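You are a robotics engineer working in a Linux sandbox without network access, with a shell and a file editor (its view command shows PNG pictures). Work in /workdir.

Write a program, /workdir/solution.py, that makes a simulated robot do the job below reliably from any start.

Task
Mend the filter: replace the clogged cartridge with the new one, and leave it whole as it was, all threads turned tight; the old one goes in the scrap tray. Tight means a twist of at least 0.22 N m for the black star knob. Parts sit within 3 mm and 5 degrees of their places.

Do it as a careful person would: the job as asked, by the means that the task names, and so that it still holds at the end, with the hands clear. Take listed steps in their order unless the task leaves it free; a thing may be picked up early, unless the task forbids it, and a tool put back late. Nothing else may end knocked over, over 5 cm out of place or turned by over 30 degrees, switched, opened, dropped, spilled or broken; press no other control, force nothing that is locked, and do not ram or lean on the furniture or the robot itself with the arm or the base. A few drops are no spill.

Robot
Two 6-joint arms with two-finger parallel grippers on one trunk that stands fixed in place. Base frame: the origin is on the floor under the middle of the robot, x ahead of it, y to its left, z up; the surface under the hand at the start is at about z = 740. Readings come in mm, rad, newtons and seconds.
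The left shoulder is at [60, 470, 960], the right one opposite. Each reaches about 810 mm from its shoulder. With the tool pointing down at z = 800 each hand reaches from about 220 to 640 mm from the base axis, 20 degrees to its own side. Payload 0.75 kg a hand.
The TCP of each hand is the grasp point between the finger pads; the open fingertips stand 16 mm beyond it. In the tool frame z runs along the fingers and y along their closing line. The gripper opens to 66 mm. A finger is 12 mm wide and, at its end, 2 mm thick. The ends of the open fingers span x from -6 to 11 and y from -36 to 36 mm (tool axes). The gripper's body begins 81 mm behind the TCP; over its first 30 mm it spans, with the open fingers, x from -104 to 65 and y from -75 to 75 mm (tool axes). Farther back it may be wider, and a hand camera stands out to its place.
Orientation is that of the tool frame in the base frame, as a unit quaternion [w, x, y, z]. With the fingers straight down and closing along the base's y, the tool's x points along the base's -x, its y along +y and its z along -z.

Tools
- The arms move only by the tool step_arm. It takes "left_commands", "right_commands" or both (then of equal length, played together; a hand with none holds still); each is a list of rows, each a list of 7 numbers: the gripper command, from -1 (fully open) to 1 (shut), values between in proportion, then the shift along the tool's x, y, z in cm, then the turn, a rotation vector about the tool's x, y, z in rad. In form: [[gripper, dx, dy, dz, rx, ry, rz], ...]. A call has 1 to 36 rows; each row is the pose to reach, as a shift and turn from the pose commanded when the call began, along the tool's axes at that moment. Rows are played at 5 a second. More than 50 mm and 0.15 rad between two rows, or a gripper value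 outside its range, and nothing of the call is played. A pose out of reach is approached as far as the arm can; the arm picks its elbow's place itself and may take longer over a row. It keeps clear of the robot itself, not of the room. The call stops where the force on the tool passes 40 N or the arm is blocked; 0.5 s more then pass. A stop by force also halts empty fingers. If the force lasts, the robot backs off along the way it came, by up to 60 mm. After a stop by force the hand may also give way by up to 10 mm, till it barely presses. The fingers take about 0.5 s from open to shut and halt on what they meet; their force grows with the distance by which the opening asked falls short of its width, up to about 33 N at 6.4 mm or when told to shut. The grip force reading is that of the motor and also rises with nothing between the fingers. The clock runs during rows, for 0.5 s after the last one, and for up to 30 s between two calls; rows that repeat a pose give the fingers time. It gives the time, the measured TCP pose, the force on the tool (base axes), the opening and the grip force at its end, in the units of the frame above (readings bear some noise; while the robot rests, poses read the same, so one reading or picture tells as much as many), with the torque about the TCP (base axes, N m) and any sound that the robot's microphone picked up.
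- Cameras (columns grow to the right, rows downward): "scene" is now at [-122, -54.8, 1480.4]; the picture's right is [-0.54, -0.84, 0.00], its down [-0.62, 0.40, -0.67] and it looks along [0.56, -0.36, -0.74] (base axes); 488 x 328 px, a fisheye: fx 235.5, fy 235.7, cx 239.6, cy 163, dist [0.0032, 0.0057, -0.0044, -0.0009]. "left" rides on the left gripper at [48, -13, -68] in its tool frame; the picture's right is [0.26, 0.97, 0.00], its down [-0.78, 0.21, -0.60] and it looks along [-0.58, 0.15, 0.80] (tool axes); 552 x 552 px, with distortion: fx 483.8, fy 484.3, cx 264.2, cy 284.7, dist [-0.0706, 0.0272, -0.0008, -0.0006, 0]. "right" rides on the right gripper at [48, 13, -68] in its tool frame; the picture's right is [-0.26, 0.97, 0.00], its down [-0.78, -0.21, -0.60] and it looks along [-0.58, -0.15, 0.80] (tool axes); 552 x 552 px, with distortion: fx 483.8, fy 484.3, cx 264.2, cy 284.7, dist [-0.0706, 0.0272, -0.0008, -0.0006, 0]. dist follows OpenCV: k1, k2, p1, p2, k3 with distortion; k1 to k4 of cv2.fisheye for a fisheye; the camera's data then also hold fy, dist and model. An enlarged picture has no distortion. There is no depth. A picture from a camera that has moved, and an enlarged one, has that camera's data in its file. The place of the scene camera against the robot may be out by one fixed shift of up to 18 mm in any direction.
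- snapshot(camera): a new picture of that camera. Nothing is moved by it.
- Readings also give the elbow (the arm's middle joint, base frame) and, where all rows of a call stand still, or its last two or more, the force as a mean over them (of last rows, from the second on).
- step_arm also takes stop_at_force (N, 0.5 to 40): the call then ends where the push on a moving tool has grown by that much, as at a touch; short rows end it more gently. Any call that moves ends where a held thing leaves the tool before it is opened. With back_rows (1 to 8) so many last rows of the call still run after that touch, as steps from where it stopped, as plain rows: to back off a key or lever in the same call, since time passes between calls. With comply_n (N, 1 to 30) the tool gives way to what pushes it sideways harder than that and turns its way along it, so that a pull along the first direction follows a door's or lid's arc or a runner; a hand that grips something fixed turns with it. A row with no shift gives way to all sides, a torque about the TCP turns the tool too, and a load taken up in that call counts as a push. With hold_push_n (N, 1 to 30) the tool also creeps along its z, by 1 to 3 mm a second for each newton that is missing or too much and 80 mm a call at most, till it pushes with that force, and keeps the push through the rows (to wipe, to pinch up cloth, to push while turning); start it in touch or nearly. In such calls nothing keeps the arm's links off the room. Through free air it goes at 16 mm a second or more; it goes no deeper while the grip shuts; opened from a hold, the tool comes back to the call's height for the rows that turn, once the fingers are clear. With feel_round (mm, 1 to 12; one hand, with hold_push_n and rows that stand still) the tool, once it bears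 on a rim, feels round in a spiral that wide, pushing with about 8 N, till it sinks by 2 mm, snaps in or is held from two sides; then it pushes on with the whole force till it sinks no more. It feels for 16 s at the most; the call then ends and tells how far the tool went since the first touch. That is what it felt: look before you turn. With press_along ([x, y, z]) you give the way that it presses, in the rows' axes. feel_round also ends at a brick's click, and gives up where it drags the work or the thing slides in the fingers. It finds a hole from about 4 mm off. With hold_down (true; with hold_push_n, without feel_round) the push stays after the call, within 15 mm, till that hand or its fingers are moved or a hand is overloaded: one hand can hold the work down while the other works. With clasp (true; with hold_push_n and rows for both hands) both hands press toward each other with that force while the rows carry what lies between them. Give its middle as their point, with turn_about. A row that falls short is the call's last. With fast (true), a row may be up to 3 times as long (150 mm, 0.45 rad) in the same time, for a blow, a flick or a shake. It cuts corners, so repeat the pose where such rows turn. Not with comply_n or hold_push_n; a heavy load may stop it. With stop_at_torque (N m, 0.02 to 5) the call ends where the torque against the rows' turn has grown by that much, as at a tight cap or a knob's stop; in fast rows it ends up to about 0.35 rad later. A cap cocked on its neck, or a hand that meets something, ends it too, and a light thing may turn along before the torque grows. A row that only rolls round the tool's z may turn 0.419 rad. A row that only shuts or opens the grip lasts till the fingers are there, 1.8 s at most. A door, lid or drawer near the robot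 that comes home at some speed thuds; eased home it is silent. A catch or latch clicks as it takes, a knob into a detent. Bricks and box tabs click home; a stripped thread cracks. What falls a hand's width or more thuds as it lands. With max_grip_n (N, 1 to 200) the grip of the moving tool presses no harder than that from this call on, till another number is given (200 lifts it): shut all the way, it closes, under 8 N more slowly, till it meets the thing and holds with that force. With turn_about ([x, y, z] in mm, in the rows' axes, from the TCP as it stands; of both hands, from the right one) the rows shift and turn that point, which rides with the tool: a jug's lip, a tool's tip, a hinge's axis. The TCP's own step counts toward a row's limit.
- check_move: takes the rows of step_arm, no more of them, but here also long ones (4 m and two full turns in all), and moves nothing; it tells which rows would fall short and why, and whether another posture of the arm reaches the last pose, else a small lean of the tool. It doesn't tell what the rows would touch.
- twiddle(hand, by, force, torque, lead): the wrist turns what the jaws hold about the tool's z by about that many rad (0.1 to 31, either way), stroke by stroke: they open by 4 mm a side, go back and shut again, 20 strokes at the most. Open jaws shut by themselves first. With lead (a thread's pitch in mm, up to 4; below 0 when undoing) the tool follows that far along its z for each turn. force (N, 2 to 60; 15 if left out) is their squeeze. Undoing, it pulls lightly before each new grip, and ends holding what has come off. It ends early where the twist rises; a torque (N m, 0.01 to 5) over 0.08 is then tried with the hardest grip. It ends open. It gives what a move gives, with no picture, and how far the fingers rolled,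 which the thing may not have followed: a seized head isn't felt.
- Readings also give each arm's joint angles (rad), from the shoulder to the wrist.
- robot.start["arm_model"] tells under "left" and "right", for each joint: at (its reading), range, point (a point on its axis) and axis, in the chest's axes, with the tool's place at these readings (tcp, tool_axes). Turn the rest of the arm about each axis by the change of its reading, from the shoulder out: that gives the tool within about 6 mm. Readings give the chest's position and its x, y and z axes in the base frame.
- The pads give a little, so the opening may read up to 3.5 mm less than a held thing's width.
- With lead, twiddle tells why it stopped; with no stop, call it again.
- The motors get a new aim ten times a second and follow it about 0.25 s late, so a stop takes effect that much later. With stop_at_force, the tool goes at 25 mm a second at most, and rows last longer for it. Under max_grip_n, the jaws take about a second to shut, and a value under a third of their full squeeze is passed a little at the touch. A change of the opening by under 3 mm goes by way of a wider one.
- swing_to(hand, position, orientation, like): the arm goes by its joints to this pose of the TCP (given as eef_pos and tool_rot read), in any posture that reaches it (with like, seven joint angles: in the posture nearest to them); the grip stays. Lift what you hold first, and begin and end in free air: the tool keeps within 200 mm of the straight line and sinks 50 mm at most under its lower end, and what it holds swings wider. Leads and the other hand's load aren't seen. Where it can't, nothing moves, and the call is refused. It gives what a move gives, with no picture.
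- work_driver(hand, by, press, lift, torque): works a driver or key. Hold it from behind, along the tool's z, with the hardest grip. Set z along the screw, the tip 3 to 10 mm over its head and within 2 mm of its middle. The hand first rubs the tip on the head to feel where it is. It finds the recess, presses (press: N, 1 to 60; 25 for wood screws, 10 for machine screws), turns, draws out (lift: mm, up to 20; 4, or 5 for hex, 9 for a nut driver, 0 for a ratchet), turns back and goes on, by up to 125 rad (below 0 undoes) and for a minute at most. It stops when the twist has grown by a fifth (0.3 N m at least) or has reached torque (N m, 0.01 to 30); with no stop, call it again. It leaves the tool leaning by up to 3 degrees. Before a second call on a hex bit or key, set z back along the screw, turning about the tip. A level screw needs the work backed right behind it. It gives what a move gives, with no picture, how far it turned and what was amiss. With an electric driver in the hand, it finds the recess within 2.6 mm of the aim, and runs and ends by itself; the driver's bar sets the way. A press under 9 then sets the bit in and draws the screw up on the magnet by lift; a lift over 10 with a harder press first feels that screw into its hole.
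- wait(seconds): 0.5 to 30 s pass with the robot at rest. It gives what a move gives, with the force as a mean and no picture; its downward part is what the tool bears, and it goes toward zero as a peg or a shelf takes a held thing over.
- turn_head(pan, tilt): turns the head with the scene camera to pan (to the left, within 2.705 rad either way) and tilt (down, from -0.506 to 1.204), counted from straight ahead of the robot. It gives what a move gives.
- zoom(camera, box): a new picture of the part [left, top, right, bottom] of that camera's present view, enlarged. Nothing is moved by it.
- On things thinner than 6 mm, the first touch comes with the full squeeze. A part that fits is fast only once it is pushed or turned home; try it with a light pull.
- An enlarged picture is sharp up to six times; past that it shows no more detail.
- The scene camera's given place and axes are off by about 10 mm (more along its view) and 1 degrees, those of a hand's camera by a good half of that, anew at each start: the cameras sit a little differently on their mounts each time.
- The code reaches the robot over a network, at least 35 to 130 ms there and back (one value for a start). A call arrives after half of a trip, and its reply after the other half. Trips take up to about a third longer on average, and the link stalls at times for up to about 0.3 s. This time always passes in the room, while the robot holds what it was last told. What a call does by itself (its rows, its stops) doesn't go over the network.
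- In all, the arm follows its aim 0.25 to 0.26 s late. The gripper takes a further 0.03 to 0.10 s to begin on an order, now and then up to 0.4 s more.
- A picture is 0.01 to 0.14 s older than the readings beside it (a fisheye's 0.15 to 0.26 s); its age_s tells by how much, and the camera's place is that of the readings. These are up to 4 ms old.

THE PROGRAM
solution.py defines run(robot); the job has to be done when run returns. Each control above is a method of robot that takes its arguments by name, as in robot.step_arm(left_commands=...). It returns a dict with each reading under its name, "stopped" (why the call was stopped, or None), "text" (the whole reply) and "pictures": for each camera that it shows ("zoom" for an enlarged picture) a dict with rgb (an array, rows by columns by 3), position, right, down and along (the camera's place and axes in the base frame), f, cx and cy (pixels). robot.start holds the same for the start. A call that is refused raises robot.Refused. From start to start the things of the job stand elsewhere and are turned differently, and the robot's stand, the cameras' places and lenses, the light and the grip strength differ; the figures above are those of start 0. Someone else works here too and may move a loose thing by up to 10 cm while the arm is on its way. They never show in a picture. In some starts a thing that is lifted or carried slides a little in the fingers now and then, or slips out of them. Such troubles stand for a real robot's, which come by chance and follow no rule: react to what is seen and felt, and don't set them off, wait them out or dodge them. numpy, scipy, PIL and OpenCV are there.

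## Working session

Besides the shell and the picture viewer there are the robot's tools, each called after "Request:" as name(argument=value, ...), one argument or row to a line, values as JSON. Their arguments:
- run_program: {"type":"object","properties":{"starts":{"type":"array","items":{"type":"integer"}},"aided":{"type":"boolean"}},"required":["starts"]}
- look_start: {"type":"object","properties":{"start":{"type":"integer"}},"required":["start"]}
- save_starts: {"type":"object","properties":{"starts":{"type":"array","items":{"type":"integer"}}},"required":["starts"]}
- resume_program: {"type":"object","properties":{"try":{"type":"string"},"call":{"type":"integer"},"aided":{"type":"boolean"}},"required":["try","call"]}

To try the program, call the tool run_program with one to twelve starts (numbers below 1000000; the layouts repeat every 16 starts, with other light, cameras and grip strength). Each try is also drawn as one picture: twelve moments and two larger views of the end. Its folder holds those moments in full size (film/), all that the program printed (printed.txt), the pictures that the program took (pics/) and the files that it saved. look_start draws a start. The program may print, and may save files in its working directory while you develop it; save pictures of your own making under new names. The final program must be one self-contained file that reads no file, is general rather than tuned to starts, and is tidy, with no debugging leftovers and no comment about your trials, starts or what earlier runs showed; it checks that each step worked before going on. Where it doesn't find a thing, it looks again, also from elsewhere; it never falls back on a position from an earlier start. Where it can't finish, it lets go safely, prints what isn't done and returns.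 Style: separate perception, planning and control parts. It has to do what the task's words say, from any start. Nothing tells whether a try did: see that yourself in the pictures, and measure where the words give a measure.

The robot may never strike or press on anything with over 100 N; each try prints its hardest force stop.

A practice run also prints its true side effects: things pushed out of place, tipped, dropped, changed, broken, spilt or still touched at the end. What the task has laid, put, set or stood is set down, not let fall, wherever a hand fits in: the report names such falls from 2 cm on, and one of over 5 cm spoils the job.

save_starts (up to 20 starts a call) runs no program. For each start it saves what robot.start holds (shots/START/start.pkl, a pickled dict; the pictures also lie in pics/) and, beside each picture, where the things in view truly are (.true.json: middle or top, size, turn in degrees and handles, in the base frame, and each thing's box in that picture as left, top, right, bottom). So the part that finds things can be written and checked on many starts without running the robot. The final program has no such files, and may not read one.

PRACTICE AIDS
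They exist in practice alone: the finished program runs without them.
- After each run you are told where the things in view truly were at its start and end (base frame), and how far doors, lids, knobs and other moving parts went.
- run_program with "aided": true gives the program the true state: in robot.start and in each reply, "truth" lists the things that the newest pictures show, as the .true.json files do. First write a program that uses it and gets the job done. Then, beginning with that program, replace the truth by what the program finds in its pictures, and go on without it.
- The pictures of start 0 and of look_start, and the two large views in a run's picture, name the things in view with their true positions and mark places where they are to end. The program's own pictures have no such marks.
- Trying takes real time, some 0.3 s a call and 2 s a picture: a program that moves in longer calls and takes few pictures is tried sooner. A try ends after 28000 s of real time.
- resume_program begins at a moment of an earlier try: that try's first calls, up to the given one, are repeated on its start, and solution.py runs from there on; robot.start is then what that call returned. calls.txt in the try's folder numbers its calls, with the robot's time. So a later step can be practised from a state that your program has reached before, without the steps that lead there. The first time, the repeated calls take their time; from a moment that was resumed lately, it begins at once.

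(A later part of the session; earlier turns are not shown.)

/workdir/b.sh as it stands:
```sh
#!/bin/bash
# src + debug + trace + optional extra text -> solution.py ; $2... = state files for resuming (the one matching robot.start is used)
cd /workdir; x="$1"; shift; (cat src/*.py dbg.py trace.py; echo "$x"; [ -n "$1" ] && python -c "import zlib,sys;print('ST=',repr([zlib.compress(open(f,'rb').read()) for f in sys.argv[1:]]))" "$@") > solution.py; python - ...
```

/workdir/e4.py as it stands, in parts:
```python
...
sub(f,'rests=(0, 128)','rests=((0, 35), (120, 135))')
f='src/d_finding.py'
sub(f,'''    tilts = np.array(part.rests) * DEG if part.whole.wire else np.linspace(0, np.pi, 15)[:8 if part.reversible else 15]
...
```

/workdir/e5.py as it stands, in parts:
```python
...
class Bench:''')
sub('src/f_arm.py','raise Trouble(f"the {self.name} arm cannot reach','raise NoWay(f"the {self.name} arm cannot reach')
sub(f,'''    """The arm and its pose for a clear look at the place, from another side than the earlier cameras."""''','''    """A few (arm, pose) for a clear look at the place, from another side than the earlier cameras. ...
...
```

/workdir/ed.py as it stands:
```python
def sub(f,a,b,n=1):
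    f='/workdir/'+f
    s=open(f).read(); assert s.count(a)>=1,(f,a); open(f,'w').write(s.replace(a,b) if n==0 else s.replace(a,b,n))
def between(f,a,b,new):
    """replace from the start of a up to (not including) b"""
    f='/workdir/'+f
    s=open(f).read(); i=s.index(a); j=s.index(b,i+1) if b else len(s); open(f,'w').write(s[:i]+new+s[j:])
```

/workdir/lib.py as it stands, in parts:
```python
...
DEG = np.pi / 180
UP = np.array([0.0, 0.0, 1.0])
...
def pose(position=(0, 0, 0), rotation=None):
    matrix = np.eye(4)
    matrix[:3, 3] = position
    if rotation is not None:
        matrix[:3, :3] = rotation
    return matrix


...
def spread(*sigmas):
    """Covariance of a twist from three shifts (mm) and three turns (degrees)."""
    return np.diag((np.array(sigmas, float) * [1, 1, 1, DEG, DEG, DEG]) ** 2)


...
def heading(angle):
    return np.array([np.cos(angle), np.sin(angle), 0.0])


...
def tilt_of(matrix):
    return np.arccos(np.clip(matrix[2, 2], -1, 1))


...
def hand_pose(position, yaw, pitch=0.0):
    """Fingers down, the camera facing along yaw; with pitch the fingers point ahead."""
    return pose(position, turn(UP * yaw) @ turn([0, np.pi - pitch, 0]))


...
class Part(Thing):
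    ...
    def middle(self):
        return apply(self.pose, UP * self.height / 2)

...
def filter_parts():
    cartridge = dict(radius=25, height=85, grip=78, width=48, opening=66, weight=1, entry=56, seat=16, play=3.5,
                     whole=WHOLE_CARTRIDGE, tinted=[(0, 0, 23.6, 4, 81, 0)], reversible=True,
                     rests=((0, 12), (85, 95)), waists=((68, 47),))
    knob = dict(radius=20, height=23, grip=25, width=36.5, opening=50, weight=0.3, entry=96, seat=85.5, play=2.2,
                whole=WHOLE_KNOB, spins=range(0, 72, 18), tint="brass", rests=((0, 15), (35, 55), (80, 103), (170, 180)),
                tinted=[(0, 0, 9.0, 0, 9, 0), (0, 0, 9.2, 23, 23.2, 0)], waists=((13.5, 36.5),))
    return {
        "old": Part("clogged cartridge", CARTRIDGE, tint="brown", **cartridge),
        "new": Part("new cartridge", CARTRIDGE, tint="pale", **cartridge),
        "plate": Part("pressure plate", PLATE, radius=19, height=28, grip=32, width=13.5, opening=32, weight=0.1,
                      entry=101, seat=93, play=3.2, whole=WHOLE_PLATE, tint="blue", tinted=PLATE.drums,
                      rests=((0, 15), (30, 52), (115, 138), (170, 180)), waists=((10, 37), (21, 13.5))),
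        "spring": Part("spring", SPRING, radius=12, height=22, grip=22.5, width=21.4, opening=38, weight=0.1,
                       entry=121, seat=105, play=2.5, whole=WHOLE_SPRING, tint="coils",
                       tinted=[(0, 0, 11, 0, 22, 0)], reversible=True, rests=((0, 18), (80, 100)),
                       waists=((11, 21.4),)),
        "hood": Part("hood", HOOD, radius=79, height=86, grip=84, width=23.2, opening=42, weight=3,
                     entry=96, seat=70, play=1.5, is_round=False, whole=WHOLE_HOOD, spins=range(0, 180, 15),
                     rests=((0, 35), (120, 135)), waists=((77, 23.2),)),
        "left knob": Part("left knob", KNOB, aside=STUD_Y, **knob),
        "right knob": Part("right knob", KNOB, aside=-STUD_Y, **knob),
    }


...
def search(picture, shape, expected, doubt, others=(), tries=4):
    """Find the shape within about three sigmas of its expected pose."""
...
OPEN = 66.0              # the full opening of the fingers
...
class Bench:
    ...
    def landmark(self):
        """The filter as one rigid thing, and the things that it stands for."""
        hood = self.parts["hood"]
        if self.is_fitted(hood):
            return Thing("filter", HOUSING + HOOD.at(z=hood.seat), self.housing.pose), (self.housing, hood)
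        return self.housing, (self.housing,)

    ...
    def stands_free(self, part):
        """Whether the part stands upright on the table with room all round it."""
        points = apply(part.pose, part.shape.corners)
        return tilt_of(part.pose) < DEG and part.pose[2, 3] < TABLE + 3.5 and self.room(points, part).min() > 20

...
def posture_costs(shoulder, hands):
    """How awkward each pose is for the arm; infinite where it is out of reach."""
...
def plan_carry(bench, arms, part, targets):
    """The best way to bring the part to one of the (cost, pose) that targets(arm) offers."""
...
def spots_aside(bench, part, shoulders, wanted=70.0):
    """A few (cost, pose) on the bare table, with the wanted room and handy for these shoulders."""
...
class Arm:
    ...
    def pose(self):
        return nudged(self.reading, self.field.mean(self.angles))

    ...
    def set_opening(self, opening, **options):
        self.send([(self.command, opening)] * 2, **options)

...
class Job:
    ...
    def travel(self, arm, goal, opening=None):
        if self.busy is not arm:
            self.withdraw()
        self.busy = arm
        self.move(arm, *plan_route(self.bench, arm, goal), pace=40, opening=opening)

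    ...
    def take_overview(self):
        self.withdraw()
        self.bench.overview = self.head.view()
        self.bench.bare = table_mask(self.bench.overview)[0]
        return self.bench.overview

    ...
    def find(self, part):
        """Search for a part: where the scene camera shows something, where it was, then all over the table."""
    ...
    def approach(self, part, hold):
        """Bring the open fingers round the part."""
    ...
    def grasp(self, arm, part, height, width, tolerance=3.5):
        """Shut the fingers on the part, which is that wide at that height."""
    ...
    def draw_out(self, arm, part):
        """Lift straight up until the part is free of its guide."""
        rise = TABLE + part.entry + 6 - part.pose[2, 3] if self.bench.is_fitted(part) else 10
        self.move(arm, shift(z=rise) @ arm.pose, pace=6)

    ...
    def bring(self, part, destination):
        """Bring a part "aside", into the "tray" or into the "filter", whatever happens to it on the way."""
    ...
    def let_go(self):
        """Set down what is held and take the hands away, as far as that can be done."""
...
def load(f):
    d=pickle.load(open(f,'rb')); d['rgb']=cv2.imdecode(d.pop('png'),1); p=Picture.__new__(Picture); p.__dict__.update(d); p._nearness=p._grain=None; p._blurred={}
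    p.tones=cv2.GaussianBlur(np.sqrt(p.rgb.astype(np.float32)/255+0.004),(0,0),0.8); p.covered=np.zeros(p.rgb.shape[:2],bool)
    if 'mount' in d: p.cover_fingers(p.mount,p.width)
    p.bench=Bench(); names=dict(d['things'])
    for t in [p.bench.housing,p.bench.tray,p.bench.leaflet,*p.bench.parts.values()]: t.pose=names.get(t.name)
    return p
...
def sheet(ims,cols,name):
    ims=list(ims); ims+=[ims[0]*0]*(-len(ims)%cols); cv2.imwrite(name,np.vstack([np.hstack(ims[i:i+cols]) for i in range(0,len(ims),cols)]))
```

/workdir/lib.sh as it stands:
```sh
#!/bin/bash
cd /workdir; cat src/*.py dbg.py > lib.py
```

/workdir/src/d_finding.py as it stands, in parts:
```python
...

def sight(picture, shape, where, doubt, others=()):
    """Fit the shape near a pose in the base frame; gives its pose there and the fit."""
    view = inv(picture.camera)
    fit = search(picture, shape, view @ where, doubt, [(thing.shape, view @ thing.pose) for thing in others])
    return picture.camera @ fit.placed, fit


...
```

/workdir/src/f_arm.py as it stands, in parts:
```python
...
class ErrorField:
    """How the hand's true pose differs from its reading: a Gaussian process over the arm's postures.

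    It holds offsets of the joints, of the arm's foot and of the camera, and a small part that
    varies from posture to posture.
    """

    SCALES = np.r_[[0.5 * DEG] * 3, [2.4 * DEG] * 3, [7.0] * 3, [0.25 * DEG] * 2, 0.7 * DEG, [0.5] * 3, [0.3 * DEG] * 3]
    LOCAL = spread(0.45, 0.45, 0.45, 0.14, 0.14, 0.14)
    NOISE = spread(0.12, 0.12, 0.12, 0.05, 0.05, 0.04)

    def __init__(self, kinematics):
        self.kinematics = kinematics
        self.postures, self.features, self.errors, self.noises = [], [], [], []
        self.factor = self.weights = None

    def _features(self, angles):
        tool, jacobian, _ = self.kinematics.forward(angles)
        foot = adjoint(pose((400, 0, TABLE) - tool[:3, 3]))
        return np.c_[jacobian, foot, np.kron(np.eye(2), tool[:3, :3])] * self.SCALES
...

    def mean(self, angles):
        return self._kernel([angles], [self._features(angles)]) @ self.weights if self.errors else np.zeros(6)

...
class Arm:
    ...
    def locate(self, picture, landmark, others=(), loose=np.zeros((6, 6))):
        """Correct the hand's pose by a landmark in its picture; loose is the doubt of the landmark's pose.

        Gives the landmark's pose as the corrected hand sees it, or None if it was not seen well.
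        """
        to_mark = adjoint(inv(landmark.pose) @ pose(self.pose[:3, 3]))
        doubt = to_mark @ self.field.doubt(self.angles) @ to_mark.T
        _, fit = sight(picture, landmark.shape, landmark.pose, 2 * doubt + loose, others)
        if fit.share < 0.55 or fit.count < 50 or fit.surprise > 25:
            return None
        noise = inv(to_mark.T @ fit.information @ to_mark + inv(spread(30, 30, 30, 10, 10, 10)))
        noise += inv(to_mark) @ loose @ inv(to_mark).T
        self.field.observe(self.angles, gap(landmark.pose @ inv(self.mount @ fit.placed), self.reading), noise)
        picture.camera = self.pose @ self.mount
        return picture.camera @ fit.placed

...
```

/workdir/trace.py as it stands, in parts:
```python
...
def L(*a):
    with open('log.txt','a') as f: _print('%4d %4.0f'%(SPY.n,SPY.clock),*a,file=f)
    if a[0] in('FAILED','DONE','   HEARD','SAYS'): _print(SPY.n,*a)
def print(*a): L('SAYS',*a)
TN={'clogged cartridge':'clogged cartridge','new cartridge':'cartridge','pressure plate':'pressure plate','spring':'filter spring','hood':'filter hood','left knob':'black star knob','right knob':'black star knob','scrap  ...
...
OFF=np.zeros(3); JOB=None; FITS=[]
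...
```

```bash
cd /workdir && export OMP_NUM_THREADS=1 OPENBLAS_NUM_THREADS=1 && python - <<'E'
from ed import *
sub('src/d_finding.py','def sight(picture, shape, where, doubt, others=()):','def sight(picture, shape, where, doubt, others=(), tries=4):')
sub('src/d_finding.py','''    fit = search(picture, shape, view @ where, doubt, [(thing.shape, view @ thing.pose) for thing in others])
''','''    fit = search(picture, shape, view @ where, doubt, [(thing.shape, view @ thing.pose) for thing in others], tries)
''')
sub('src/f_arm.py','''        if fit.share < 0.55 or fit.count < 50''','''        if fit.count >= 200 and fit.share < 0.76:
            # So full a view should fit better, unless earlier sightings have misled.
            slip = to_mark @ ErrorField.SLIP @ to_mark.T
            _, freer = sight(picture, landmark.shape, landmark.pose, 2 * doubt + loose + slip, others, tries=16)
            if freer.share > fit.share + 0.1:
                fit = freer
                self.field.distrust()
        if fit.share < 0.55 or fit.count < 50''')
sub('src/f_arm.py','''    NOISE = spread(0.12, 0.12, 0.12, 0.05, 0.05, 0.04)
''','''    NOISE = spread(0.12, 0.12, 0.12, 0.05, 0.05, 0.04)
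    SLIP = spread(4, 4, 4, 1.2, 1.2, 1.2)       # the error of a sighting that has caught the wrong edges
''')
sub('src/f_arm.py','''    def mean(self, angles):''','''    def distrust(self):
        """Let the next observation outweigh all earlier ones."""
        self.noises = [noise + self.SLIP for noise in self.noises]

    def mean(self, angles):''')
E
./b.sh ""
```

```text
(no output)
```

Request:
run_program(
  starts=[8],
  aided=true,
)

```text
start 8: the program ran to its end; ended at 1094 s after 414 calls; force stops 0; side effects: none; picture: runs/036_start8/film.png
truly, at the start (base frame, mm): cartridge middle [473.0, -265.0, 782.0], turned -90.0 degrees; filter hood middle [415.0, 70.0, 853.0], turned -90.0 degrees; black star knob middle [415.0, 128.0, 830.0], turned -90.0 degrees; black star knob middle [415.0, 12.0, 830.0], turned -90.0 degrees; scrap top [495.0, 320.0, 744.0], turned -90.0 degrees; scrap tray middle [495.0, 320.0, 755.0], turned -90.0 degrees
truly, at the end (base frame, mm): filter spring middle [414.0, 71.0, 856.0], turned -90.0 degrees; filter hood middle [414.0, 71.0, 853.0], turned -90.0 degrees; black star knob middle [415.0, 128.0, 830.0], turned -167.0 degrees; black star knob middle [415.0, 12.0, 830.0], turned -48.0 degrees; clogged cartridge middle [494.0, 321.0, 786.0], turned -60.0 degrees; scrap top [495.0, 320.0, 744.0], turned -90.0 degrees; scrap tray middle [495.0, 320.0, 755.0], turned -90.0 degrees
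414 DONE
```

```bash
cd /workdir && export OMP_NUM_THREADS=1 OPENBLAS_NUM_THREADS=1 && grep -E "loc|filter" runs/036_start8/log.txt | head -8 | cut -c1-120; ls runs/036_start8/*.st; cat > drop2.py <<'E'
KEYS=('left knob','plate','spring','new','right knob'); SEED=0
def state(part):
    c=[t for t in SPY.last if t['name']==TN[part.name] and 'centre' in t]
    return [(t['centre'],t['tilt']) for t in c]
def patch(job):
    global STOP_AT
    STOP_AT=0; b=job.bench; rng=np.random.default_rng(SPY.n+SEED)
    for key in KEYS:
      try:
        part=b.parts[key]; hold=plan_carry(b,job.arms,part,lambda arm:spots_aside(b,part,[arm.shoulder])); arm=hold.arm
        job.approach(part,hold); job.grasp(arm,part,part.grip,part.width); job.draw_out(arm,part)
        for _ in range(200):
            r=rng.uniform(30,170) if key!='hood' else rng.uniform(190,260)
            at=b.housing.pose[:3,3]+r*heading(rng.uniform(-3.2,3.2))+UP*(rng.uniform(120,140)+part.grip)
            goal=hand_pose(at,np.arctan2(*(at-arm.shoulder)[1::-1])+rng.uniform(-.6,.6),rng.uniform(0,70)*DEG)
            if 300<at[0]<500 and posture_costs(arm.shoulder,[goal])[0]<1: break
        job.travel(arm,goal); arm.held=None; arm.set_opening(OPEN); SPY.wait(seconds=1); job.take_overview()
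        L('SAYS','DROPPED',key,at,state(part))
        t0=SPY.clock
        job.find(part); L('SAYS','found',part.middle()-OFF,'%.0f'%(tilt_of(part.pose)/DEG))
        if not b.stands_free(part): job.bring(part,'aside')
        job.take_overview(); L('SAYS','RESULT',key,state(part),'%.0f s'%(SPY.clock-t0))
      except Exception as e:
        L('FAILED',key,repr(e)[:150]); L('TRACE',traceback.format_exc())
        try: job.let_go()
        except Exception as e: L('FAILED','let_go',repr(e)); L('TRACE',traceback.format_exc()); return
E
./b.sh "$(cat drop2.py)" runs/027_start{9,10,12,14,16,22}/st07_*.st runs/036_start8/st07*.st
```

```text
   5    5   filter [423.4  69.8 740. ] yaw -0.1 off [ 8.4 -0.2 -0. ]
  13   15    loc 0.76/218/6 0.76/218/5 [ 3.8 21.1 -1.1  6.7 -0.7  2.2]
  13   15   filter [411.6  80.4 740. ] yaw -0.1 off [-3.4 10.4 -0. ]
  15   21    loc 0.84/305/2 [-1.4 -1.7  0.1 -0.1  0.   0.3]
  23   35    loc 0.74/355/1 0.74/354/1 [-5.9 12.5  1.   0.9  0.3 -0.2]
  25   41    loc 0.89/281/1 [ 0.1 -1.  -0.2 -0.1  0.1  0.1]
  32   57    loc 0.00/0/0 0.81/111/1 [ 0.3 -0.1  0.2  0.   0.2 -0. ]
  35   70    loc 0.82/237/5 [-2.1 -0.2 -0.4  0.1  0.1 -0. ]
runs/036_start8/st00_0.st
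runs/036_start8/st01_32.st
runs/036_start8/st02_74.st
runs/036_start8/st03_118.st
runs/036_start8/st04_139.st
runs/036_start8/st05_156.st
runs/036_start8/st06_172.st
runs/036_start8/st07_190.st
runs/036_start8/st08_214.st
runs/036_start8/st09_238.st
runs/036_start8/st10_263.st
runs/036_start8/st11_284.st
runs/036_start8/st12_356.st
runs/036_start8/st13_413.st
```

Request:
resume_program(
  try="027_start9",
  call=185,
  aided=true,
)

```text
start 9: the program ran to its end; ended at 1087 s after 232 calls; force stops 0; side effects: none; picture: runs/037_start9/film.png
truly, at the start (base frame, mm): cartridge middle [418.0, -181.0, 782.0], turned -9.0 degrees; filter hood middle [365.0, -30.0, 853.0], turned -90.0 degrees; black star knob middle [365.0, 28.0, 830.0], turned -90.0 degrees; black star knob middle [365.0, -88.0, 830.0], turned -90.0 degrees; scrap top [445.0, 220.0, 744.0], turned -90.0 degrees; scrap tray middle [445.0, 220.0, 755.0], turned -90.0 degrees; leaflet middle [723.0, -34.0, 873.0], turned -90.0 degrees
truly, at the end (base frame, mm): cartridge middle [393.0, -193.0, 782.0], turned 147.0 degrees; pressure plate middle [432.0, -247.0, 754.0], turned -79.0 degrees; filter spring middle [457.0, 443.0, 751.0], turned -177.0 degrees; filter hood middle [398.0, -356.0, 783.0], turned -90.0 degrees; black star knob middle [539.0, -394.0, 752.0], turned -34.0 degrees; black star knob middle [512.0, -130.0, 752.0], turned 34.0 degrees; clogged cartridge middle [445.0, 219.0, 786.0], turned -60.0 degrees; scrap top [445.0, 220.0, 744.0], turned -90.0 degrees
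198 SAYS DROPPED left knob [428.4 -18.8 892.2] [([616.0, -112.0, 759.0], 90), ([298.0, -218.0, 752.0], 0)]
203 SAYS found [ 617.3 -114.9  762.7] 89
215 SAYS Looking again: the left knob slipped out of the fingers.
265 SAYS RESULT left knob [([539.0, -394.0, 752.0], 0), ([298.0, -218.0, 752.0], 0)] 188 s
274    HEARD heard: thud
274 FAILED plate Lost('the pressure plate slipped out of the fingers')
287    HEARD heard: thud
290 SAYS DROPPED spring [382.5  27.8 893.7] [([417.0, 103.0, 751.0], 90)]
295 SAYS found [416.3 102.6 749.9] 90
340 SAYS RESULT spring [([457.0, 443.0, 751.0], 0)] 119 s
349    HEARD heard: thud
352 SAYS DROPPED new [ 421.6 -150.6  952.9] [([495.0, -171.0, 765.0], 90)]
357 SAYS found [ 494.3 -172.8  764.8] 90
379 SAYS RESULT new [([393.0, -193.0, 782.0], 0)] 69 s
391    HEARD heard: thud
394 SAYS DROPPED right knob [ 456.  -142.5  902. ] [([539.0, -394.0, 752.0], 0), ([535.0, -101.0, 758.0], 90)]
399 SAYS found [ 534.1 -103.1  756.6] 89
408 SAYS Looking again: the right knob slipped out of the fingers.
417 SAYS RESULT right knob [([539.0, -394.0, 752.0], 0), ([512.0, -130.0, 752.0], 0)] 69 s
417 DONE
```

```bash
cd /workdir && grep -v "   loc" runs/037_start9/log.txt | cut -c1-175 | sed -n 1,175p
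```

```text
 185    0   approach left knob left cost 1.7 pitch 0 facing -52 -> [300. 140. 740.] -52
 187  517    spot left knob 1.00/36/0 [300.6 139.4  -0.2] hand [-0.4 -2.  46.4] err [ 1.3  1.3 -0.7] tilt 0
 190  522    spot left knob 0.86/36/0 [300.5 139.3  -0.2] hand [-1.2  0.8 -0.8] err [ 1.2  1.2 -0.7] tilt 0
 192  525   grasped 36.5 err [ 1.2  1.2 -0.7] tilt 0
 198  539 SAYS DROPPED left knob [428.4 -18.8 892.2] [([616.0, -112.0, 759.0], 90), ([298.0, -218.0, 752.0], 0)]
 203  556   examine [ 606.  -114.8  748.4] 0.50 [ 621.6 -117.8  762.7] tilt 89
 203  556   found left knob 0.00/0/0 0.00/0/0 [ 630.3 -125.3  762.5] err [ 1.3 -2.9  3.7] tilt 90
 203  556 SAYS found [ 617.3 -114.9  762.7] 89
 203  556   RIGHT left knob tilt 89 right cost 19.8 pitch 30 -> -32 facing -33 -> -60 13.5 True 45.5 [ 540. -320.  762.] to tilt 37
 206  570    follow tilt 87 err [-0.8 -2.   0.8] tilt 90
 208  572    follow tilt 87 err [-1.1 -2.3  0.8] tilt 90
 213  581   grasped 35.8 err [-1.1 -4.3 -0.2] tilt 91
 215  590    STOP stopped in row 24 (right hand): the held thing left the tool; the commanded pose is now the measured one
 215  590 SAYS Looking again: the left knob slipped out of the fingers.
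 222  608   examine [ 614.7 -453.4  748.1] 0.75 [ 617.1 -457.1  752.1] tilt 177
 222  608   found left knob 0.00/0/0 0.00/0/0 [ 616.9 -457.5  763.6] err [-4.2 -4.2  0.1] tilt 180
 222  608   RIGHT left knob tilt 177 right cost 27.8 pitch 35 -> -44 facing -60 -> -75 13.5 True 54.5 [ 540.  -440.   764.1] to tilt 99
 224  618    follow tilt 180 err [-4.  -3.4  0.4] tilt 180
 226  621    follow tilt 179 err [-4.4 -3.6  0. ] tilt 180
 231  630   grasped 36.3 err [-4.4 -3.6 -1. ] tilt 180
 235  642    push 0.5 miss [ 1.6 -0.3  3.6] F [-2.7  1.7  1.9] err [-3.9 -2.2  0.1] tilt 101
 243  663   examine [ 539.  -434.1  748.8] 0.61 [ 537.1 -437.2  758.6] tilt 89
 243  663   found left knob 0.00/0/0 0.00/0/0 [ 540.5 -448.2  758.4] err [-3.2 -4.3  0.6] tilt 90
 243  663   RIGHT left knob tilt 89 right cost 5.3 pitch 34 -> -41 facing -73 -> -75 13.5 True 54.5 [ 540.  -400.   759.9] to tilt 15
 245  674    follow tilt 88 err [-3.9 -2.4  0.6] tilt 90
 247  677    follow tilt 88 err [-3.5 -2.4  0.8] tilt 90
 251  684   grasped 36.0 err [-4.5 -2.4 -0.2] tilt 90
 255  696    push 0.5 miss [ 0.9 -0.8  3.6] F [-4.1  0.5  5.6] err [-3.1 -3.3  0.1] tilt 16
 263  719   examine [ 541.1 -399.6  748.6] 0.75 [ 540.4 -402.2  753.9] tilt 0
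 263  719   found left knob 0.00/0/0 0.90/21/0 [ 540.4 -402.2  742.4] err [-2.9 -5.3  1.9] tilt 0
 265  727 SAYS RESULT left knob [([539.0, -394.0, 752.0], 0), ([298.0, -218.0, 752.0], 0)] 188 s
 265  727   approach pressure plate right cost 2.4 pitch 0 facing 75 -> [ 280. -400.  740.] 75
 267  732    spot pressure plate 0.76/75/0 [ 280.9 -319.9    0.4] hand [ 0.7  0.  45.6] err [-2.4  0.   0.4] tilt 0
 270  737    spot pressure plate 0.00/0/0 0.77/62/0 [ 280.5 -319.7    0.2] hand [1.4 0.2 1.1] err [-2.8  0.2  0.2] tilt 0
 272  740   grasped 14.6 err [-3.8  0.2  0.2] tilt 0
 274  744    STOP stopped in row 11 (right hand): the held thing left the tool; the commanded pose is now the measured one
 274  744    HEARD heard: thud
 274  744 FAILED plate Lost('the pressure plate slipped out of the fingers')
 274  744 TRACE Traceback (most recent call last):
  File "solution.py", line 2343, in patch
    job.travel(arm,goal); arm.held=None; arm.set_opening(OPEN); SPY.wait(seconds=1); job.take_overview()
    ~~~~~~~~~~^^^^^^^^^^
  File "solution.py", line 1678, in travel
    self.move(arm, *plan_route(self.bench, arm, goal), pace=40, opening=opening)
    ~~~~~~~~~^^^^^^^^^^^^^^^^^^^^^^^^^^^^^^^^^^^^^^^^^^^^^^^^^^^^^^^^^^^^^^^^^^^
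  File "solution.py", line 2226, in g
    r=f(self,*a,**k)
  File "solution.py", line 1672, in move
    self.check(arm)
    ~~~~~~~~~~^^^^^
  File "solution.py", line 1666, in check
    raise Lost(part, "slipped out of the fingers")
<run_path>.Lost: the pressure plate slipped out of the fingers

 277  751   approach spring right cost 3.8 pitch 0 facing 82 -> [ 260. -100.  740.] 105
 279  757    spot spring 0.71/80/1 [259.8 -80.7   0.5] hand [-0.5  0.4 45.2] err [-0.5  1.2  0.5] tilt 0
 282  761    spot spring 0.97/33/0 0.85/80/2 [259.7 -79.9  -0.3] hand [-0.2 -1.5  0.1] err [-0.6  2.  -0.3] tilt 0
 284  764   grasped 20.9 err [-1.6  1.  -0.3] tilt 0
 287  771    HEARD heard: thud
 290  778 SAYS DROPPED spring [382.5  27.8 893.7] [([417.0, 103.0, 751.0], 90)]
 295  788   examine [426.3 100.9 747.8] 0.67 [420.6  99.7 749.9] tilt 90
 295  788   found spring  [421.9 110.6 749.9] err [-0.7 -0.4 -1.1] tilt 90
 295  788 SAYS found [416.3 102.6 749.9] 90
 295  788   RIGHT spring tilt 90 left cost 42.6 pitch 0 -> 0 facing -100 -> -10 11 True 39.4 [480.  440.  758.6] to tilt 90
 297  796    follow tilt 90 err [ 0.   0.3 -1.5] tilt 90
 299  799    follow tilt 90 err [-0.2 -0.  -1.4] tilt 90
 304  808   grasped 20.9 err [ 0.8 -0.  -1.4] tilt 90
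 308  820    push 0.5 miss [ 2.3 -1.1  4.3] F [-2.8 -0.8  2.1] err [ 2.9  0.3 -0.1] tilt 90
 316  838   examine [481.7 437.1 748.4] 0.60 [477.3 439.  751.3] tilt 90
 316  838   found spring 0.00/0/0 0.00/0/0 [466.5 441.  751.3] err [2.  1.9 0.3] tilt 90
 316  838   RIGHT spring tilt 90 left cost 7.1 pitch -40 -> 37 facing -11 -> 90 11 True 39.4 [460.  440.  760.8] to tilt 13
 318  846    follow tilt 90 err [2.3 2.7 0.5] tilt 90
 320  848    follow tilt 90 err [1.4 1.8 0.3] tilt 90
 326  859   grasped 21.4 err [ 0.4  0.8 -0.7] tilt 90
 330  873    push 0.5 miss [ 3.6 -1.4  3.8] F [-1.4  0.6  5.9] err [ 3.4  1.3 -0.6] tilt 14
 338  891   examine [465.8 439.4 748.5] 0.88 [464.6 439.6 751.2] tilt 0
 338  891   found spring 0.00/0/0 0.00/0/0 [464.6 439.6 740.2] err [ 3.3 -0.5  0.2] tilt 0
 340  897 SAYS RESULT spring [([457.0, 443.0, 751.0], 0)] 119 s
 340  897   approach new cartridge right cost 1.8 pitch 0 facing 38 -> [ 520. -260.  740.] 22
 342  902    spot new cartridge 1.00/32/0 0.75/122/0 [ 421.  -185.     0.3] hand [-1.6 -0.2 44.8] err [-1.3 -1.1  0.8] tilt 0
 345  906    spot new cartridge 0.89/9/0 0.73/120/0 [ 421.  -185.     0.2] hand [ 0.2  0.1 -0.9] err [-1.3 -1.1  0.7] tilt 0
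 346  908   grasped 46.5 err [-2.3 -0.1 -0.3] tilt 0
 349  914    HEARD heard: thud
 352  921 SAYS DROPPED new [ 421.6 -150.6  952.9] [([495.0, -171.0, 765.0], 90)]
 357  932   examine [ 491.8 -179.2  773.9] 0.56 [ 498.6 -175.7  764.8] tilt 90
 357  932   found new cartridge  [ 523.9 -209.8  764.6] err [-0.7 -1.8 -0.2] tilt 90
 357  932 SAYS found [ 494.3 -172.8  764.8] 90
 357  932   RIGHT new cartridge tilt 90 right cost 3.7 pitch 28 -> -62 facing 127 -> -30 17 True 65 [ 400.  -200.   809.3] to tilt 179
 359  938    follow tilt 90 err [-0.6 -0.2 -1.1] tilt 90
 361  941    follow tilt 91 err [-1.1 -0.2 -1.5] tilt 90
 365  949   grasped 47.9 err [-1.1 -0.2 -1.5] tilt 90
 369  964    push 0.5 miss [1.7 0.4 2.4] F [-2.6 -0.1  0. ] err [-3.  -0.1 -1. ] tilt 1
 377  984   examine [ 410.9 -214.3  773.5] 0.71 [ 395.4 -195.8  782.9] tilt 0
 377  984   found new cartridge  [ 395.4 -195.8  740.4] err [-1.9  0.1  0.9] tilt 0
 379  990 SAYS RESULT new [([393.0, -193.0, 782.0], 0)] 69 s
 379  990   approach right knob right cost 2.8 pitch 0 facing 45 -> [ 280. -280.  740.] 68
 381  995    spot right knob 1.00/36/0 [ 301.1 -220.6   -0.1] hand [ 0.3  0.7 44.3] err [-1.2  0.3 -0.6] tilt 0
 384  999    spot right knob 0.86/28/1 1.00/36/0 [ 301.2 -220.4   -0.6] hand [-0.2 -0.3  1.3] err [-1.1  0.5 -1.1] tilt 0
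 388 1005   grasped 37.2 err [-2.1  1.5 -1.1] tilt 1
 391 1012    HEARD heard: thud
 394 1018 SAYS DROPPED right knob [ 456.  -142.5  902. ] [([539.0, -394.0, 752.0], 0), ([535.0, -101.0, 758.0], 90)]
 399 1034   examine [ 543.1 -106.   748.6] 0.55 [ 538.4 -106.   756.6] tilt 89
 399 1034   found right knob 0.88/43/1 0.00/0/0 [ 529.1 -112.8  756.5] err [-0.9 -2.1 -1.4] tilt 90
 399 1034 SAYS found [ 534.1 -103.1  756.6] 89
 399 1034   RIGHT right knob tilt 89 right cost 18.0 pitch 8 -> 43 facing 40 -> 105 13.5 True 54.5 [ 520.  -160.   767.2] to tilt 55
 401 1043    follow tilt 89 err [-0.6 -2.3  0.3] tilt 90
 403 1046    follow tilt 89 err [-1.1 -2.1  0. ] tilt 90
 407 1053   grasped 37.4 err [-1.1 -1.1 -1. ] tilt 90
 408 1056    STOP stopped in row 12 (right hand): the held thing left the tool; the commanded pose is now the measured one
 408 1056 SAYS Looking again: the right knob slipped out of the fingers.
 415 1079   examine [ 517.3 -134.7  749. ] 0.79 [ 515.5 -134.1  752.6] tilt 2
 415 1079   found right knob 0.94/34/1 0.98/41/1 [ 515.5 -134.1  741.1] err [-0.8 -1.2  0.6] tilt 0
 417 1087 SAYS RESULT right knob [([539.0, -394.0, 752.0], 0), ([512.0, -130.0, 752.0], 0)] 69 s
 417 1087 DONE
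```

Request:
resume_program(
  try="027_start10",
  call=179,
  aided=true,
)

```text
start 10: the program ran to its end; ended at 825 s after 127 calls; force stops 0; side effects: none; picture: runs/038_start10/film.png
truly, at the start (base frame, mm): cartridge middle [513.0, -220.0, 782.0], turned -23.0 degrees; filter hood middle [365.0, -30.0, 853.0], turned -90.0 degrees; black star knob middle [365.0, 28.0, 830.0], turned -90.0 degrees; black star knob middle [365.0, -88.0, 830.0], turned -90.0 degrees; scrap top [445.0, 220.0, 744.0], turned -90.0 degrees; scrap tray middle [445.0, 220.0, 755.0], turned -90.0 degrees; leaflet middle [648.0, 107.0, 873.0], turned -88.0 degrees
truly, at the end (base frame, mm): cartridge middle [501.0, -120.0, 782.0], turned -32.0 degrees; pressure plate middle [402.0, 100.0, 754.0], turned -2.0 degrees; filter spring middle [255.0, -288.0, 751.0], turned -49.0 degrees; filter hood middle [364.0, -373.0, 783.0], turned -90.0 degrees; black star knob middle [545.0, -414.0, 752.0], turned -36.0 degrees; black star knob middle [496.0, 68.0, 752.0], turned -178.0 degrees; clogged cartridge middle [443.0, 220.0, 786.0], turned -64.0 degrees; scrap top [445.0, 220.0, 744.0], turned -90.0 degrees; scrap tray middle [445.0, 220.0, 755.0], turned -90.0 degrees
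188    HEARD heard: thud
191 SAYS DROPPED left knob [320.6 -51.4 901.6] [([271.0, -226.0, 752.0], 180), ([364.0, -212.0, 752.0], 0)]
196 SAYS found [ 271.3 -225.5  751.3] 179
242 SAYS RESULT left knob [([545.0, -414.0, 752.0], 0), ([364.0, -212.0, 752.0], 0)] 145 s
254    HEARD heard: thud
257 SAYS DROPPED plate [383.5  48.7 904.7] [([402.0, 100.0, 754.0], 0)]
262 SAYS found [402.3 100.9 754.3] 0
264 SAYS RESULT plate [([402.0, 100.0, 754.0], 0)] 20 s
266 FAILED spring Lost('the spring is not where it was')
280 SAYS DROPPED new [ 467.9 -138.4  947.4] [([501.0, -120.0, 782.0], 0)]
285 SAYS found [ 500.6 -120.1  783.2] 0
287 SAYS RESULT new [([501.0, -120.0, 782.0], 0)] 20 s
296    HEARD heard: thud
299 SAYS DROPPED right knob [407.6  12.7 888.7] [([545.0, -414.0, 752.0], 0), ([496.0, 68.0, 752.0], 0)]
304 SAYS found [497.8  68.3 753.5] 0
306 SAYS RESULT right knob [([545.0, -414.0, 752.0], 0), ([496.0, 68.0, 752.0], 0)] 30 s
306 DONE
```

Request:
resume_program(
  try="027_start12",
  call=178,
  aided=true,
)

```text
start 12: the program ran to its end; ended at 1036 s after 198 calls; force stops 0; side effects: none; picture: runs/039_start12/film.png
truly, at the start (base frame, mm): cartridge middle [472.0, -285.0, 782.0], turned 54.0 degrees; filter hood middle [365.0, 20.0, 853.0], turned -90.0 degrees; black star knob middle [365.0, 78.0, 830.0], turned -90.0 degrees; black star knob middle [365.0, -38.0, 830.0], turned -90.0 degrees; scrap top [445.0, 270.0, 744.0], turned -90.0 degrees; scrap tray middle [445.0, 270.0, 755.0], turned -90.0 degrees; leaflet middle [692.0, -47.0, 873.0], turned -78.0 degrees
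truly, at the end (base frame, mm): cartridge middle [413.0, -282.0, 782.0], turned 175.0 degrees; pressure plate middle [343.0, -286.0, 754.0], turned -90.0 degrees; filter spring middle [271.0, 178.0, 751.0], turned -127.0 degrees; filter hood middle [291.0, 356.0, 783.0], turned -90.0 degrees; black star knob middle [465.0, 433.0, 752.0], turned -166.0 degrees; black star knob middle [387.0, 415.0, 752.0], turned 83.0 degrees; clogged cartridge middle [441.0, 269.0, 786.0], turned -68.0 degrees; scrap top [445.0, 271.0, 744.0], turned -90.0 degrees; scrap tray middle [445.0, 271.0, 755.0], turned -90.0 degrees
187    HEARD heard: thud
190 SAYS DROPPED left knob [332.7 127.6 899.8] [([244.0, 84.0, 752.0], 180), ([373.0, -161.0, 752.0], 0)]
195 SAYS found [244.3  84.9 750.8] 178
238 SAYS RESULT left knob [([465.0, 433.0, 752.0], 0), ([373.0, -161.0, 752.0], 0)] 151 s
240 FAILED plate Lost('the pressure plate is not where it was')
252    HEARD heard: thud
255 SAYS DROPPED spring [301.4  65.1 895.9] [([288.0, 102.0, 751.0], 0)]
260 SAYS found [289.4 103.6 749.6] 0
277 SAYS RESULT spring [([271.0, 178.0, 751.0], 0)] 44 s
291 SAYS DROPPED new [343.9 -46.8 946.2] [([220.0, -93.0, 782.0], 180)]
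298 SAYS found [221.  -92.9 783.3] 0
315 SAYS RESULT new [([413.0, -282.0, 782.0], 180)] 54 s
327 SAYS DROPPED right knob [373.1 -18.8 902.6] [([465.0, 433.0, 752.0], 0), ([434.0, 143.0, 758.0], 90)]
332 SAYS found [433.7 143.8 758.4] 89
376 SAYS RESULT right knob [([465.0, 433.0, 752.0], 0), ([387.0, 415.0, 752.0], 0)] 163 s
376 DONE
```

Request:
resume_program(
  try="027_start14",
  call=174,
  aided=true,
)

```text
start 14: the program ran to its end; ended at 1279 s after 268 calls; force stops 0; side effects: none; picture: runs/040_start14/film.png
truly, at the start (base frame, mm): cartridge middle [361.0, -263.0, 782.0], turned -127.0 degrees; filter hood middle [315.0, 20.0, 853.0], turned -90.0 degrees; black star knob middle [315.0, 78.0, 830.0], turned -90.0 degrees; black star knob middle [315.0, -38.0, 830.0], turned -90.0 degrees; scrap top [395.0, 270.0, 744.0], turned -90.0 degrees; scrap tray middle [395.0, 270.0, 755.0], turned -90.0 degrees; leaflet middle [595.0, -100.0, 873.0], turned -69.0 degrees
truly, at the end (base frame, mm): cartridge middle [406.0, -220.0, 782.0], turned -133.0 degrees; filter spring middle [384.0, 17.0, 751.0], turned -164.0 degrees; filter hood middle [552.0, 277.0, 783.0], turned -90.0 degrees; black star knob middle [293.0, 262.0, 752.0], turned 17.0 degrees; black star knob middle [376.0, -401.0, 752.0], turned 51.0 degrees; clogged cartridge middle [394.0, 269.0, 786.0], turned -60.0 degrees; scrap top [395.0, 270.0, 744.0], turned -90.0 degrees; scrap tray middle [395.0, 270.0, 755.0], turned -90.0 degrees
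176 FAILED left knob Lost('the left knob is not where it was')
189    HEARD heard: thud
192 SAYS DROPPED plate [322.9 149.7 892.7] [([364.0, 133.0, 756.0], 34)]
203 SAYS found [311.  160.9 756.3] 34
206 SAYS Looking again: the pressure plate is not where it was.
279 SAYS Looking again: the pressure plate is not where it was.
336 FAILED plate Trouble('the pressure plate cannot be found')
349    HEARD heard: thud
352 SAYS DROPPED spring [377.2 -94.4 896.7] [([384.0, 17.0, 751.0], 90)]
362 SAYS found [387.   18.2 750. ] 90
362 FAILED spring Trouble('no hand can get at the spring')
377    HEARD heard: thud
380 SAYS DROPPED new [ 340.3 -128.1  943.8] [([382.0, -104.0, 782.0], 0)]
385 SAYS found [ 385.3 -102.7  783.4] 0
403 SAYS RESULT new [([406.0, -220.0, 782.0], 0)] 51 s
415 SAYS DROPPED right knob [ 360.2 -116.6  892.9] [([293.0, 262.0, 752.0], 0), ([381.0, -121.0, 755.0], 39)]
420 SAYS found [ 385.3 -121.8  756.2] 38
442 SAYS RESULT right knob [([293.0, 262.0, 752.0], 0), ([376.0, -401.0, 752.0], 0)] 86 s
442 DONE
```

```bash
cd /workdir; grep -v "   loc" runs/040_start14/log.txt | cut -c1-175 | sed -n 1,112p
```

```text
 174    0   approach left knob left cost 3.6 pitch 0 facing -150 -> [260. 180. 740.] -142
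 176  520 FAILED left knob Lost('the left knob is not where it was')
 176  520 TRACE Traceback (most recent call last):
  File "solution.py", line 2337, in patch
    job.approach(part,hold); job.grasp(arm,part,part.grip,part.width); job.draw_out(arm,part)
    ~~~~~~~~~~~~^^^^^^^^^^^
  File "solution.py", line 2226, in g
    r=f(self,*a,**k)
  File "solution.py", line 1854, in approach
    self.spot(arm, part)
    ~~~~~~~~~^^^^^^^^^^^
  File "solution.py", line 2226, in g
    r=f(self,*a,**k)
  File "solution.py", line 1707, in spot
    raise Lost(part, "is not where it was")
<run_path>.Lost: the left knob is not where it was

 178  528   approach pressure plate left cost 1.2 pitch 0 facing 0 -> [360. 440. 740.] -7
 180  533    spot pressure plate 0.00/0/0 0.75/75/2 [301.  439.9   1.3] hand [ 0.5 -0.7 46.4] err [-7.7  0.7  1.3] tilt 0
 183  538    spot pressure plate 0.00/0/0 0.79/62/2 [301.2 440.    1.3] hand [ 1.6 -0.8  0.9] err [-7.5  0.8  1.3] tilt 0
 186  542   grasped 14.4 err [-7.5 -0.2  1.3] tilt 0
 189  550    HEARD heard: thud
 192  556 SAYS DROPPED plate [322.9 149.7 892.7] [([364.0, 133.0, 756.0], 34)]
 197  569   examine [356.1 133.  749.8] 0.45 [344.9 139.1 756.2] tilt 36
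 203  590   examine [281.  262.8 749.9] 0.45 [302.7 161.2 756.3] tilt 34
 203  590   found pressure plate  [309.7 157.7 744.7] err [-2.   0.9  0.3] tilt 34
 203  590 SAYS found [311.  160.9 756.3] 34
 203  590   RIGHT pressure plate tilt 34 left cost 5.4 pitch 0 -> -35 facing -20 -> -0 10 True 46 [300.  440.  755.8] to tilt 4
 206  605 SAYS Looking again: the pressure plate is not where it was.
 214  629   examine [281.1 262.6 749.9] 0.18 [251.4 177.7 766.7] tilt 151
 220  647   examine [277.5 157.4 771.4] 0.45 [217.1 203.3 757.2] tilt 34
 222  654   examine [306.7  20.2 847. ] 0.00 
 224  659   examine [240. 225. 750.] 0.00 
 226  666   examine [390. 225. 750.] 0.00 
 228  672   examine [240.  75. 750.] 0.00 
 230  676   examine [390.  75. 750.] 0.00 
 232  682   examine [240. 375. 750.] 0.00 
 234  688   examine [390. 375. 750.] 0.00 
 236  693   examine [540. 225. 750.] 0.00 
 238  699   examine [240. -75. 750.] 0.00 
 240  705   examine [540.  75. 750.] 0.00 
 242  712   examine [390. -75. 750.] 0.00 
 244  720   examine [540. 375. 750.] 0.00 
 247  730   examine [540. -75. 750.] 0.00 
 250  739   examine [240. 525. 750.] 0.00 
 252  743   examine [390. 525. 750.] 0.00 
 254  750   examine [ 240. -225.  750.] 0.00 
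 257  761   examine [ 390. -225.  750.] 0.00 
 260  770   examine [540. 525. 750.] 0.00 
 263  779   examine [ 540. -225.  750.] 0.00 
 265  784   examine [ 240. -375.  750.] 0.00 
 267  788   examine [ 390. -375.  750.] 0.00 
 269  793   examine [ 540. -375.  750.] 0.00 
 271  798   examine [ 240. -525.  750.] 0.00 
 273  803   examine [ 390. -525.  750.] 0.00 
 275  807   examine [ 540. -525.  750.] 0.00 
 275  807   found pressure plate 0.00/0/0 0.00/0/0 [224.  199.9 745.5] err [109.4 -60.9   2.2] tilt 34
 275  807   RIGHT pressure plate tilt 34 left cost 7.1 pitch -19 -> -44 facing -19 -> -0 21 True 31.5 [300.  440.  765.9] to tilt 8
 279  840 SAYS Looking again: the pressure plate is not where it was.
 283  848   examine [281.4 262.6 750.1] 0.00 
 285  855   examine [306.7  20.2 847. ] 0.00 
 287  860   examine [240. 225. 750.] 0.00 
 289  866   examine [240.  75. 750.] 0.00 
 291  872   examine [390. 225. 750.] 0.00 
 293  878   examine [240. 375. 750.] 0.00 
 295  884   examine [390.  75. 750.] 0.00 
 297  889   examine [390. 375. 750.] 0.00 
 299  895   examine [240. -75. 750.] 0.00 
 301  900   examine [540. 225. 750.] 0.00 
 303  908   examine [390. -75. 750.] 0.00 
 305  915   examine [240. 525. 750.] 0.00 
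 307  922   examine [540.  75. 750.] 0.00 
 309  928   examine [540. 375. 750.] 0.00 
 311  933   examine [390. 525. 750.] 0.00 
 314  942   examine [540. -75. 750.] 0.00 
 316  947   examine [ 240. -225.  750.] 0.00 
 319  957   examine [540. 525. 750.] 0.00 
 322  966   examine [ 390. -225.  750.] 0.00 
 324  971   examine [ 540. -225.  750.] 0.00 
 326  976   examine [ 240. -375.  750.] 0.00 
 328  981   examine [ 390. -375.  750.] 0.00 
 330  985   examine [ 540. -375.  750.] 0.00 
 332  991   examine [ 240. -525.  750.] 0.00 
 334  996   examine [ 390. -525.  750.] 0.00 
 336 1001   examine [ 540. -525.  750.] 0.00 
 336 1001 FAILED plate Trouble('the pressure plate cannot be found')
 336 1001 TRACE Traceback (most recent call last):
  File "solution.py", line 2016, in bring
    self.right(part)
    ~~~~~~~~~~^^^^^^
  File "solution.py", line 1985, in right
    self.take_fallen(part, plan)
    ~~~~~~~~~~~~~~~~^^^^^^^^^^^^
  File "solution.py", line 2226, in g
    r=f(self,*a,**k)
  File "solution.py", line 1966, in take_fallen
    self.follow(arm, part)
    ~~~~~~~~~~~^^^^^^^^^^^
  File "solution.py", line 2226, in g
    r=f(self,*a,**k)
  File "solution.py", line 1955, in follow
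    raise Lost(part, "is not where it was")
<run_path>.Lost: the pressure plate is not where it was

During handling of the above exception, another exception occurred:

Traceback (most recent call last):
  File "solution.py", line 2347, in patch
    if not b.stands_free(part): job.bring(part,'aside')
                                ~~~~~~~~~^^^^^^^^^^^^^^
  File "solution.py", line 2026, in bring
    self.recover(lost)
```

```bash
cd /workdir && export OMP_NUM_THREADS=1 OPENBLAS_NUM_THREADS=1 && ./lib.sh; grep -v "   loc" runs/040_start14/log.txt | cut -c1-175 | grep -A12 "DROPPED spring"; python - <<'E'
from lib import *
import glob
for f in sorted(glob.glob('runs/040_start14/p0[23]*.pkl'))[::2]:
    d=pickle.load(open(f,'rb')); t=[(t['centre'],t['tilt']) for t in d['truth'] if t['name']=='pressure plate']
    if t: print(f[-8:],t)
ims=[]
for n in (195,203,206,220,355,357,360,362):
    try: p=load('runs/040_start14/p%04d.pkl'%n)
    except Exception: print('no',n); continue
    ims.append(cv2.resize((255*(p.rgb[:,:,::-1]/255.)**0.7).astype(np.uint8),(400,400)))
sheet(ims,4,'tmp/a.png')
E
```

```text
 352 1036 SAYS DROPPED spring [377.2 -94.4 896.7] [([384.0, 17.0, 751.0], 90)]
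 355 1040   examine [281.9 263.2 748.2] 0.00 
 362 1061   examine [306.7  20.2 856. ] 0.57 [378.7  18.4 750. ] tilt 90
 362 1061   found spring  [376.2  29.1 750. ] err [ 3.   1.2 -1. ] tilt 90
 362 1061 SAYS found [387.   18.2 750. ] 90
 362 1061 FAILED spring Trouble('no hand can get at the spring')
 362 1061 TRACE Traceback (most recent call last):
  File "solution.py", line 2347, in patch
    if not b.stands_free(part): job.bring(part,'aside')
                                ~~~~~~~~~^^^^^^^^^^^^^^
  File "solution.py", line 2016, in bring
    self.right(part)
    ~~~~~~~~~~^^^^^^
0201.pkl [([321.0, 156.0, 756.0], 34)]
0205.pkl [([296.0, 169.0, 756.0], 34)]
0210.pkl [([280.0, 178.0, 756.0], 34)]
0214.pkl [([255.0, 191.0, 756.0], 34)]
0218.pkl [([237.0, 201.0, 756.0], 34)]
0222.pkl [([218.0, 210.0, 756.0], 34)]
0226.pkl [([200.0, 220.0, 756.0], 34)]
0230.pkl [([185.0, 228.0, 756.0], 34)]
0234.pkl [([168.0, 237.0, 756.0], 34)]
0238.pkl [([152.0, 246.0, 756.0], 34)]
0242.pkl [([133.0, 256.0, 756.0], 34)]
0247.pkl [([116.0, 264.0, 755.0], 34)]
0252.pkl [([116.0, 264.0, 755.0], 34)]
0257.pkl [([116.0, 264.0, 755.0], 34)]
0263.pkl [([116.0, 264.0, 755.0], 34)]
0267.pkl [([116.0, 264.0, 755.0], 34)]
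0271.pkl [([116.0, 264.0, 755.0], 34)]
0275.pkl [([116.0, 264.0, 755.0], 34)]
no 206
no 360
```

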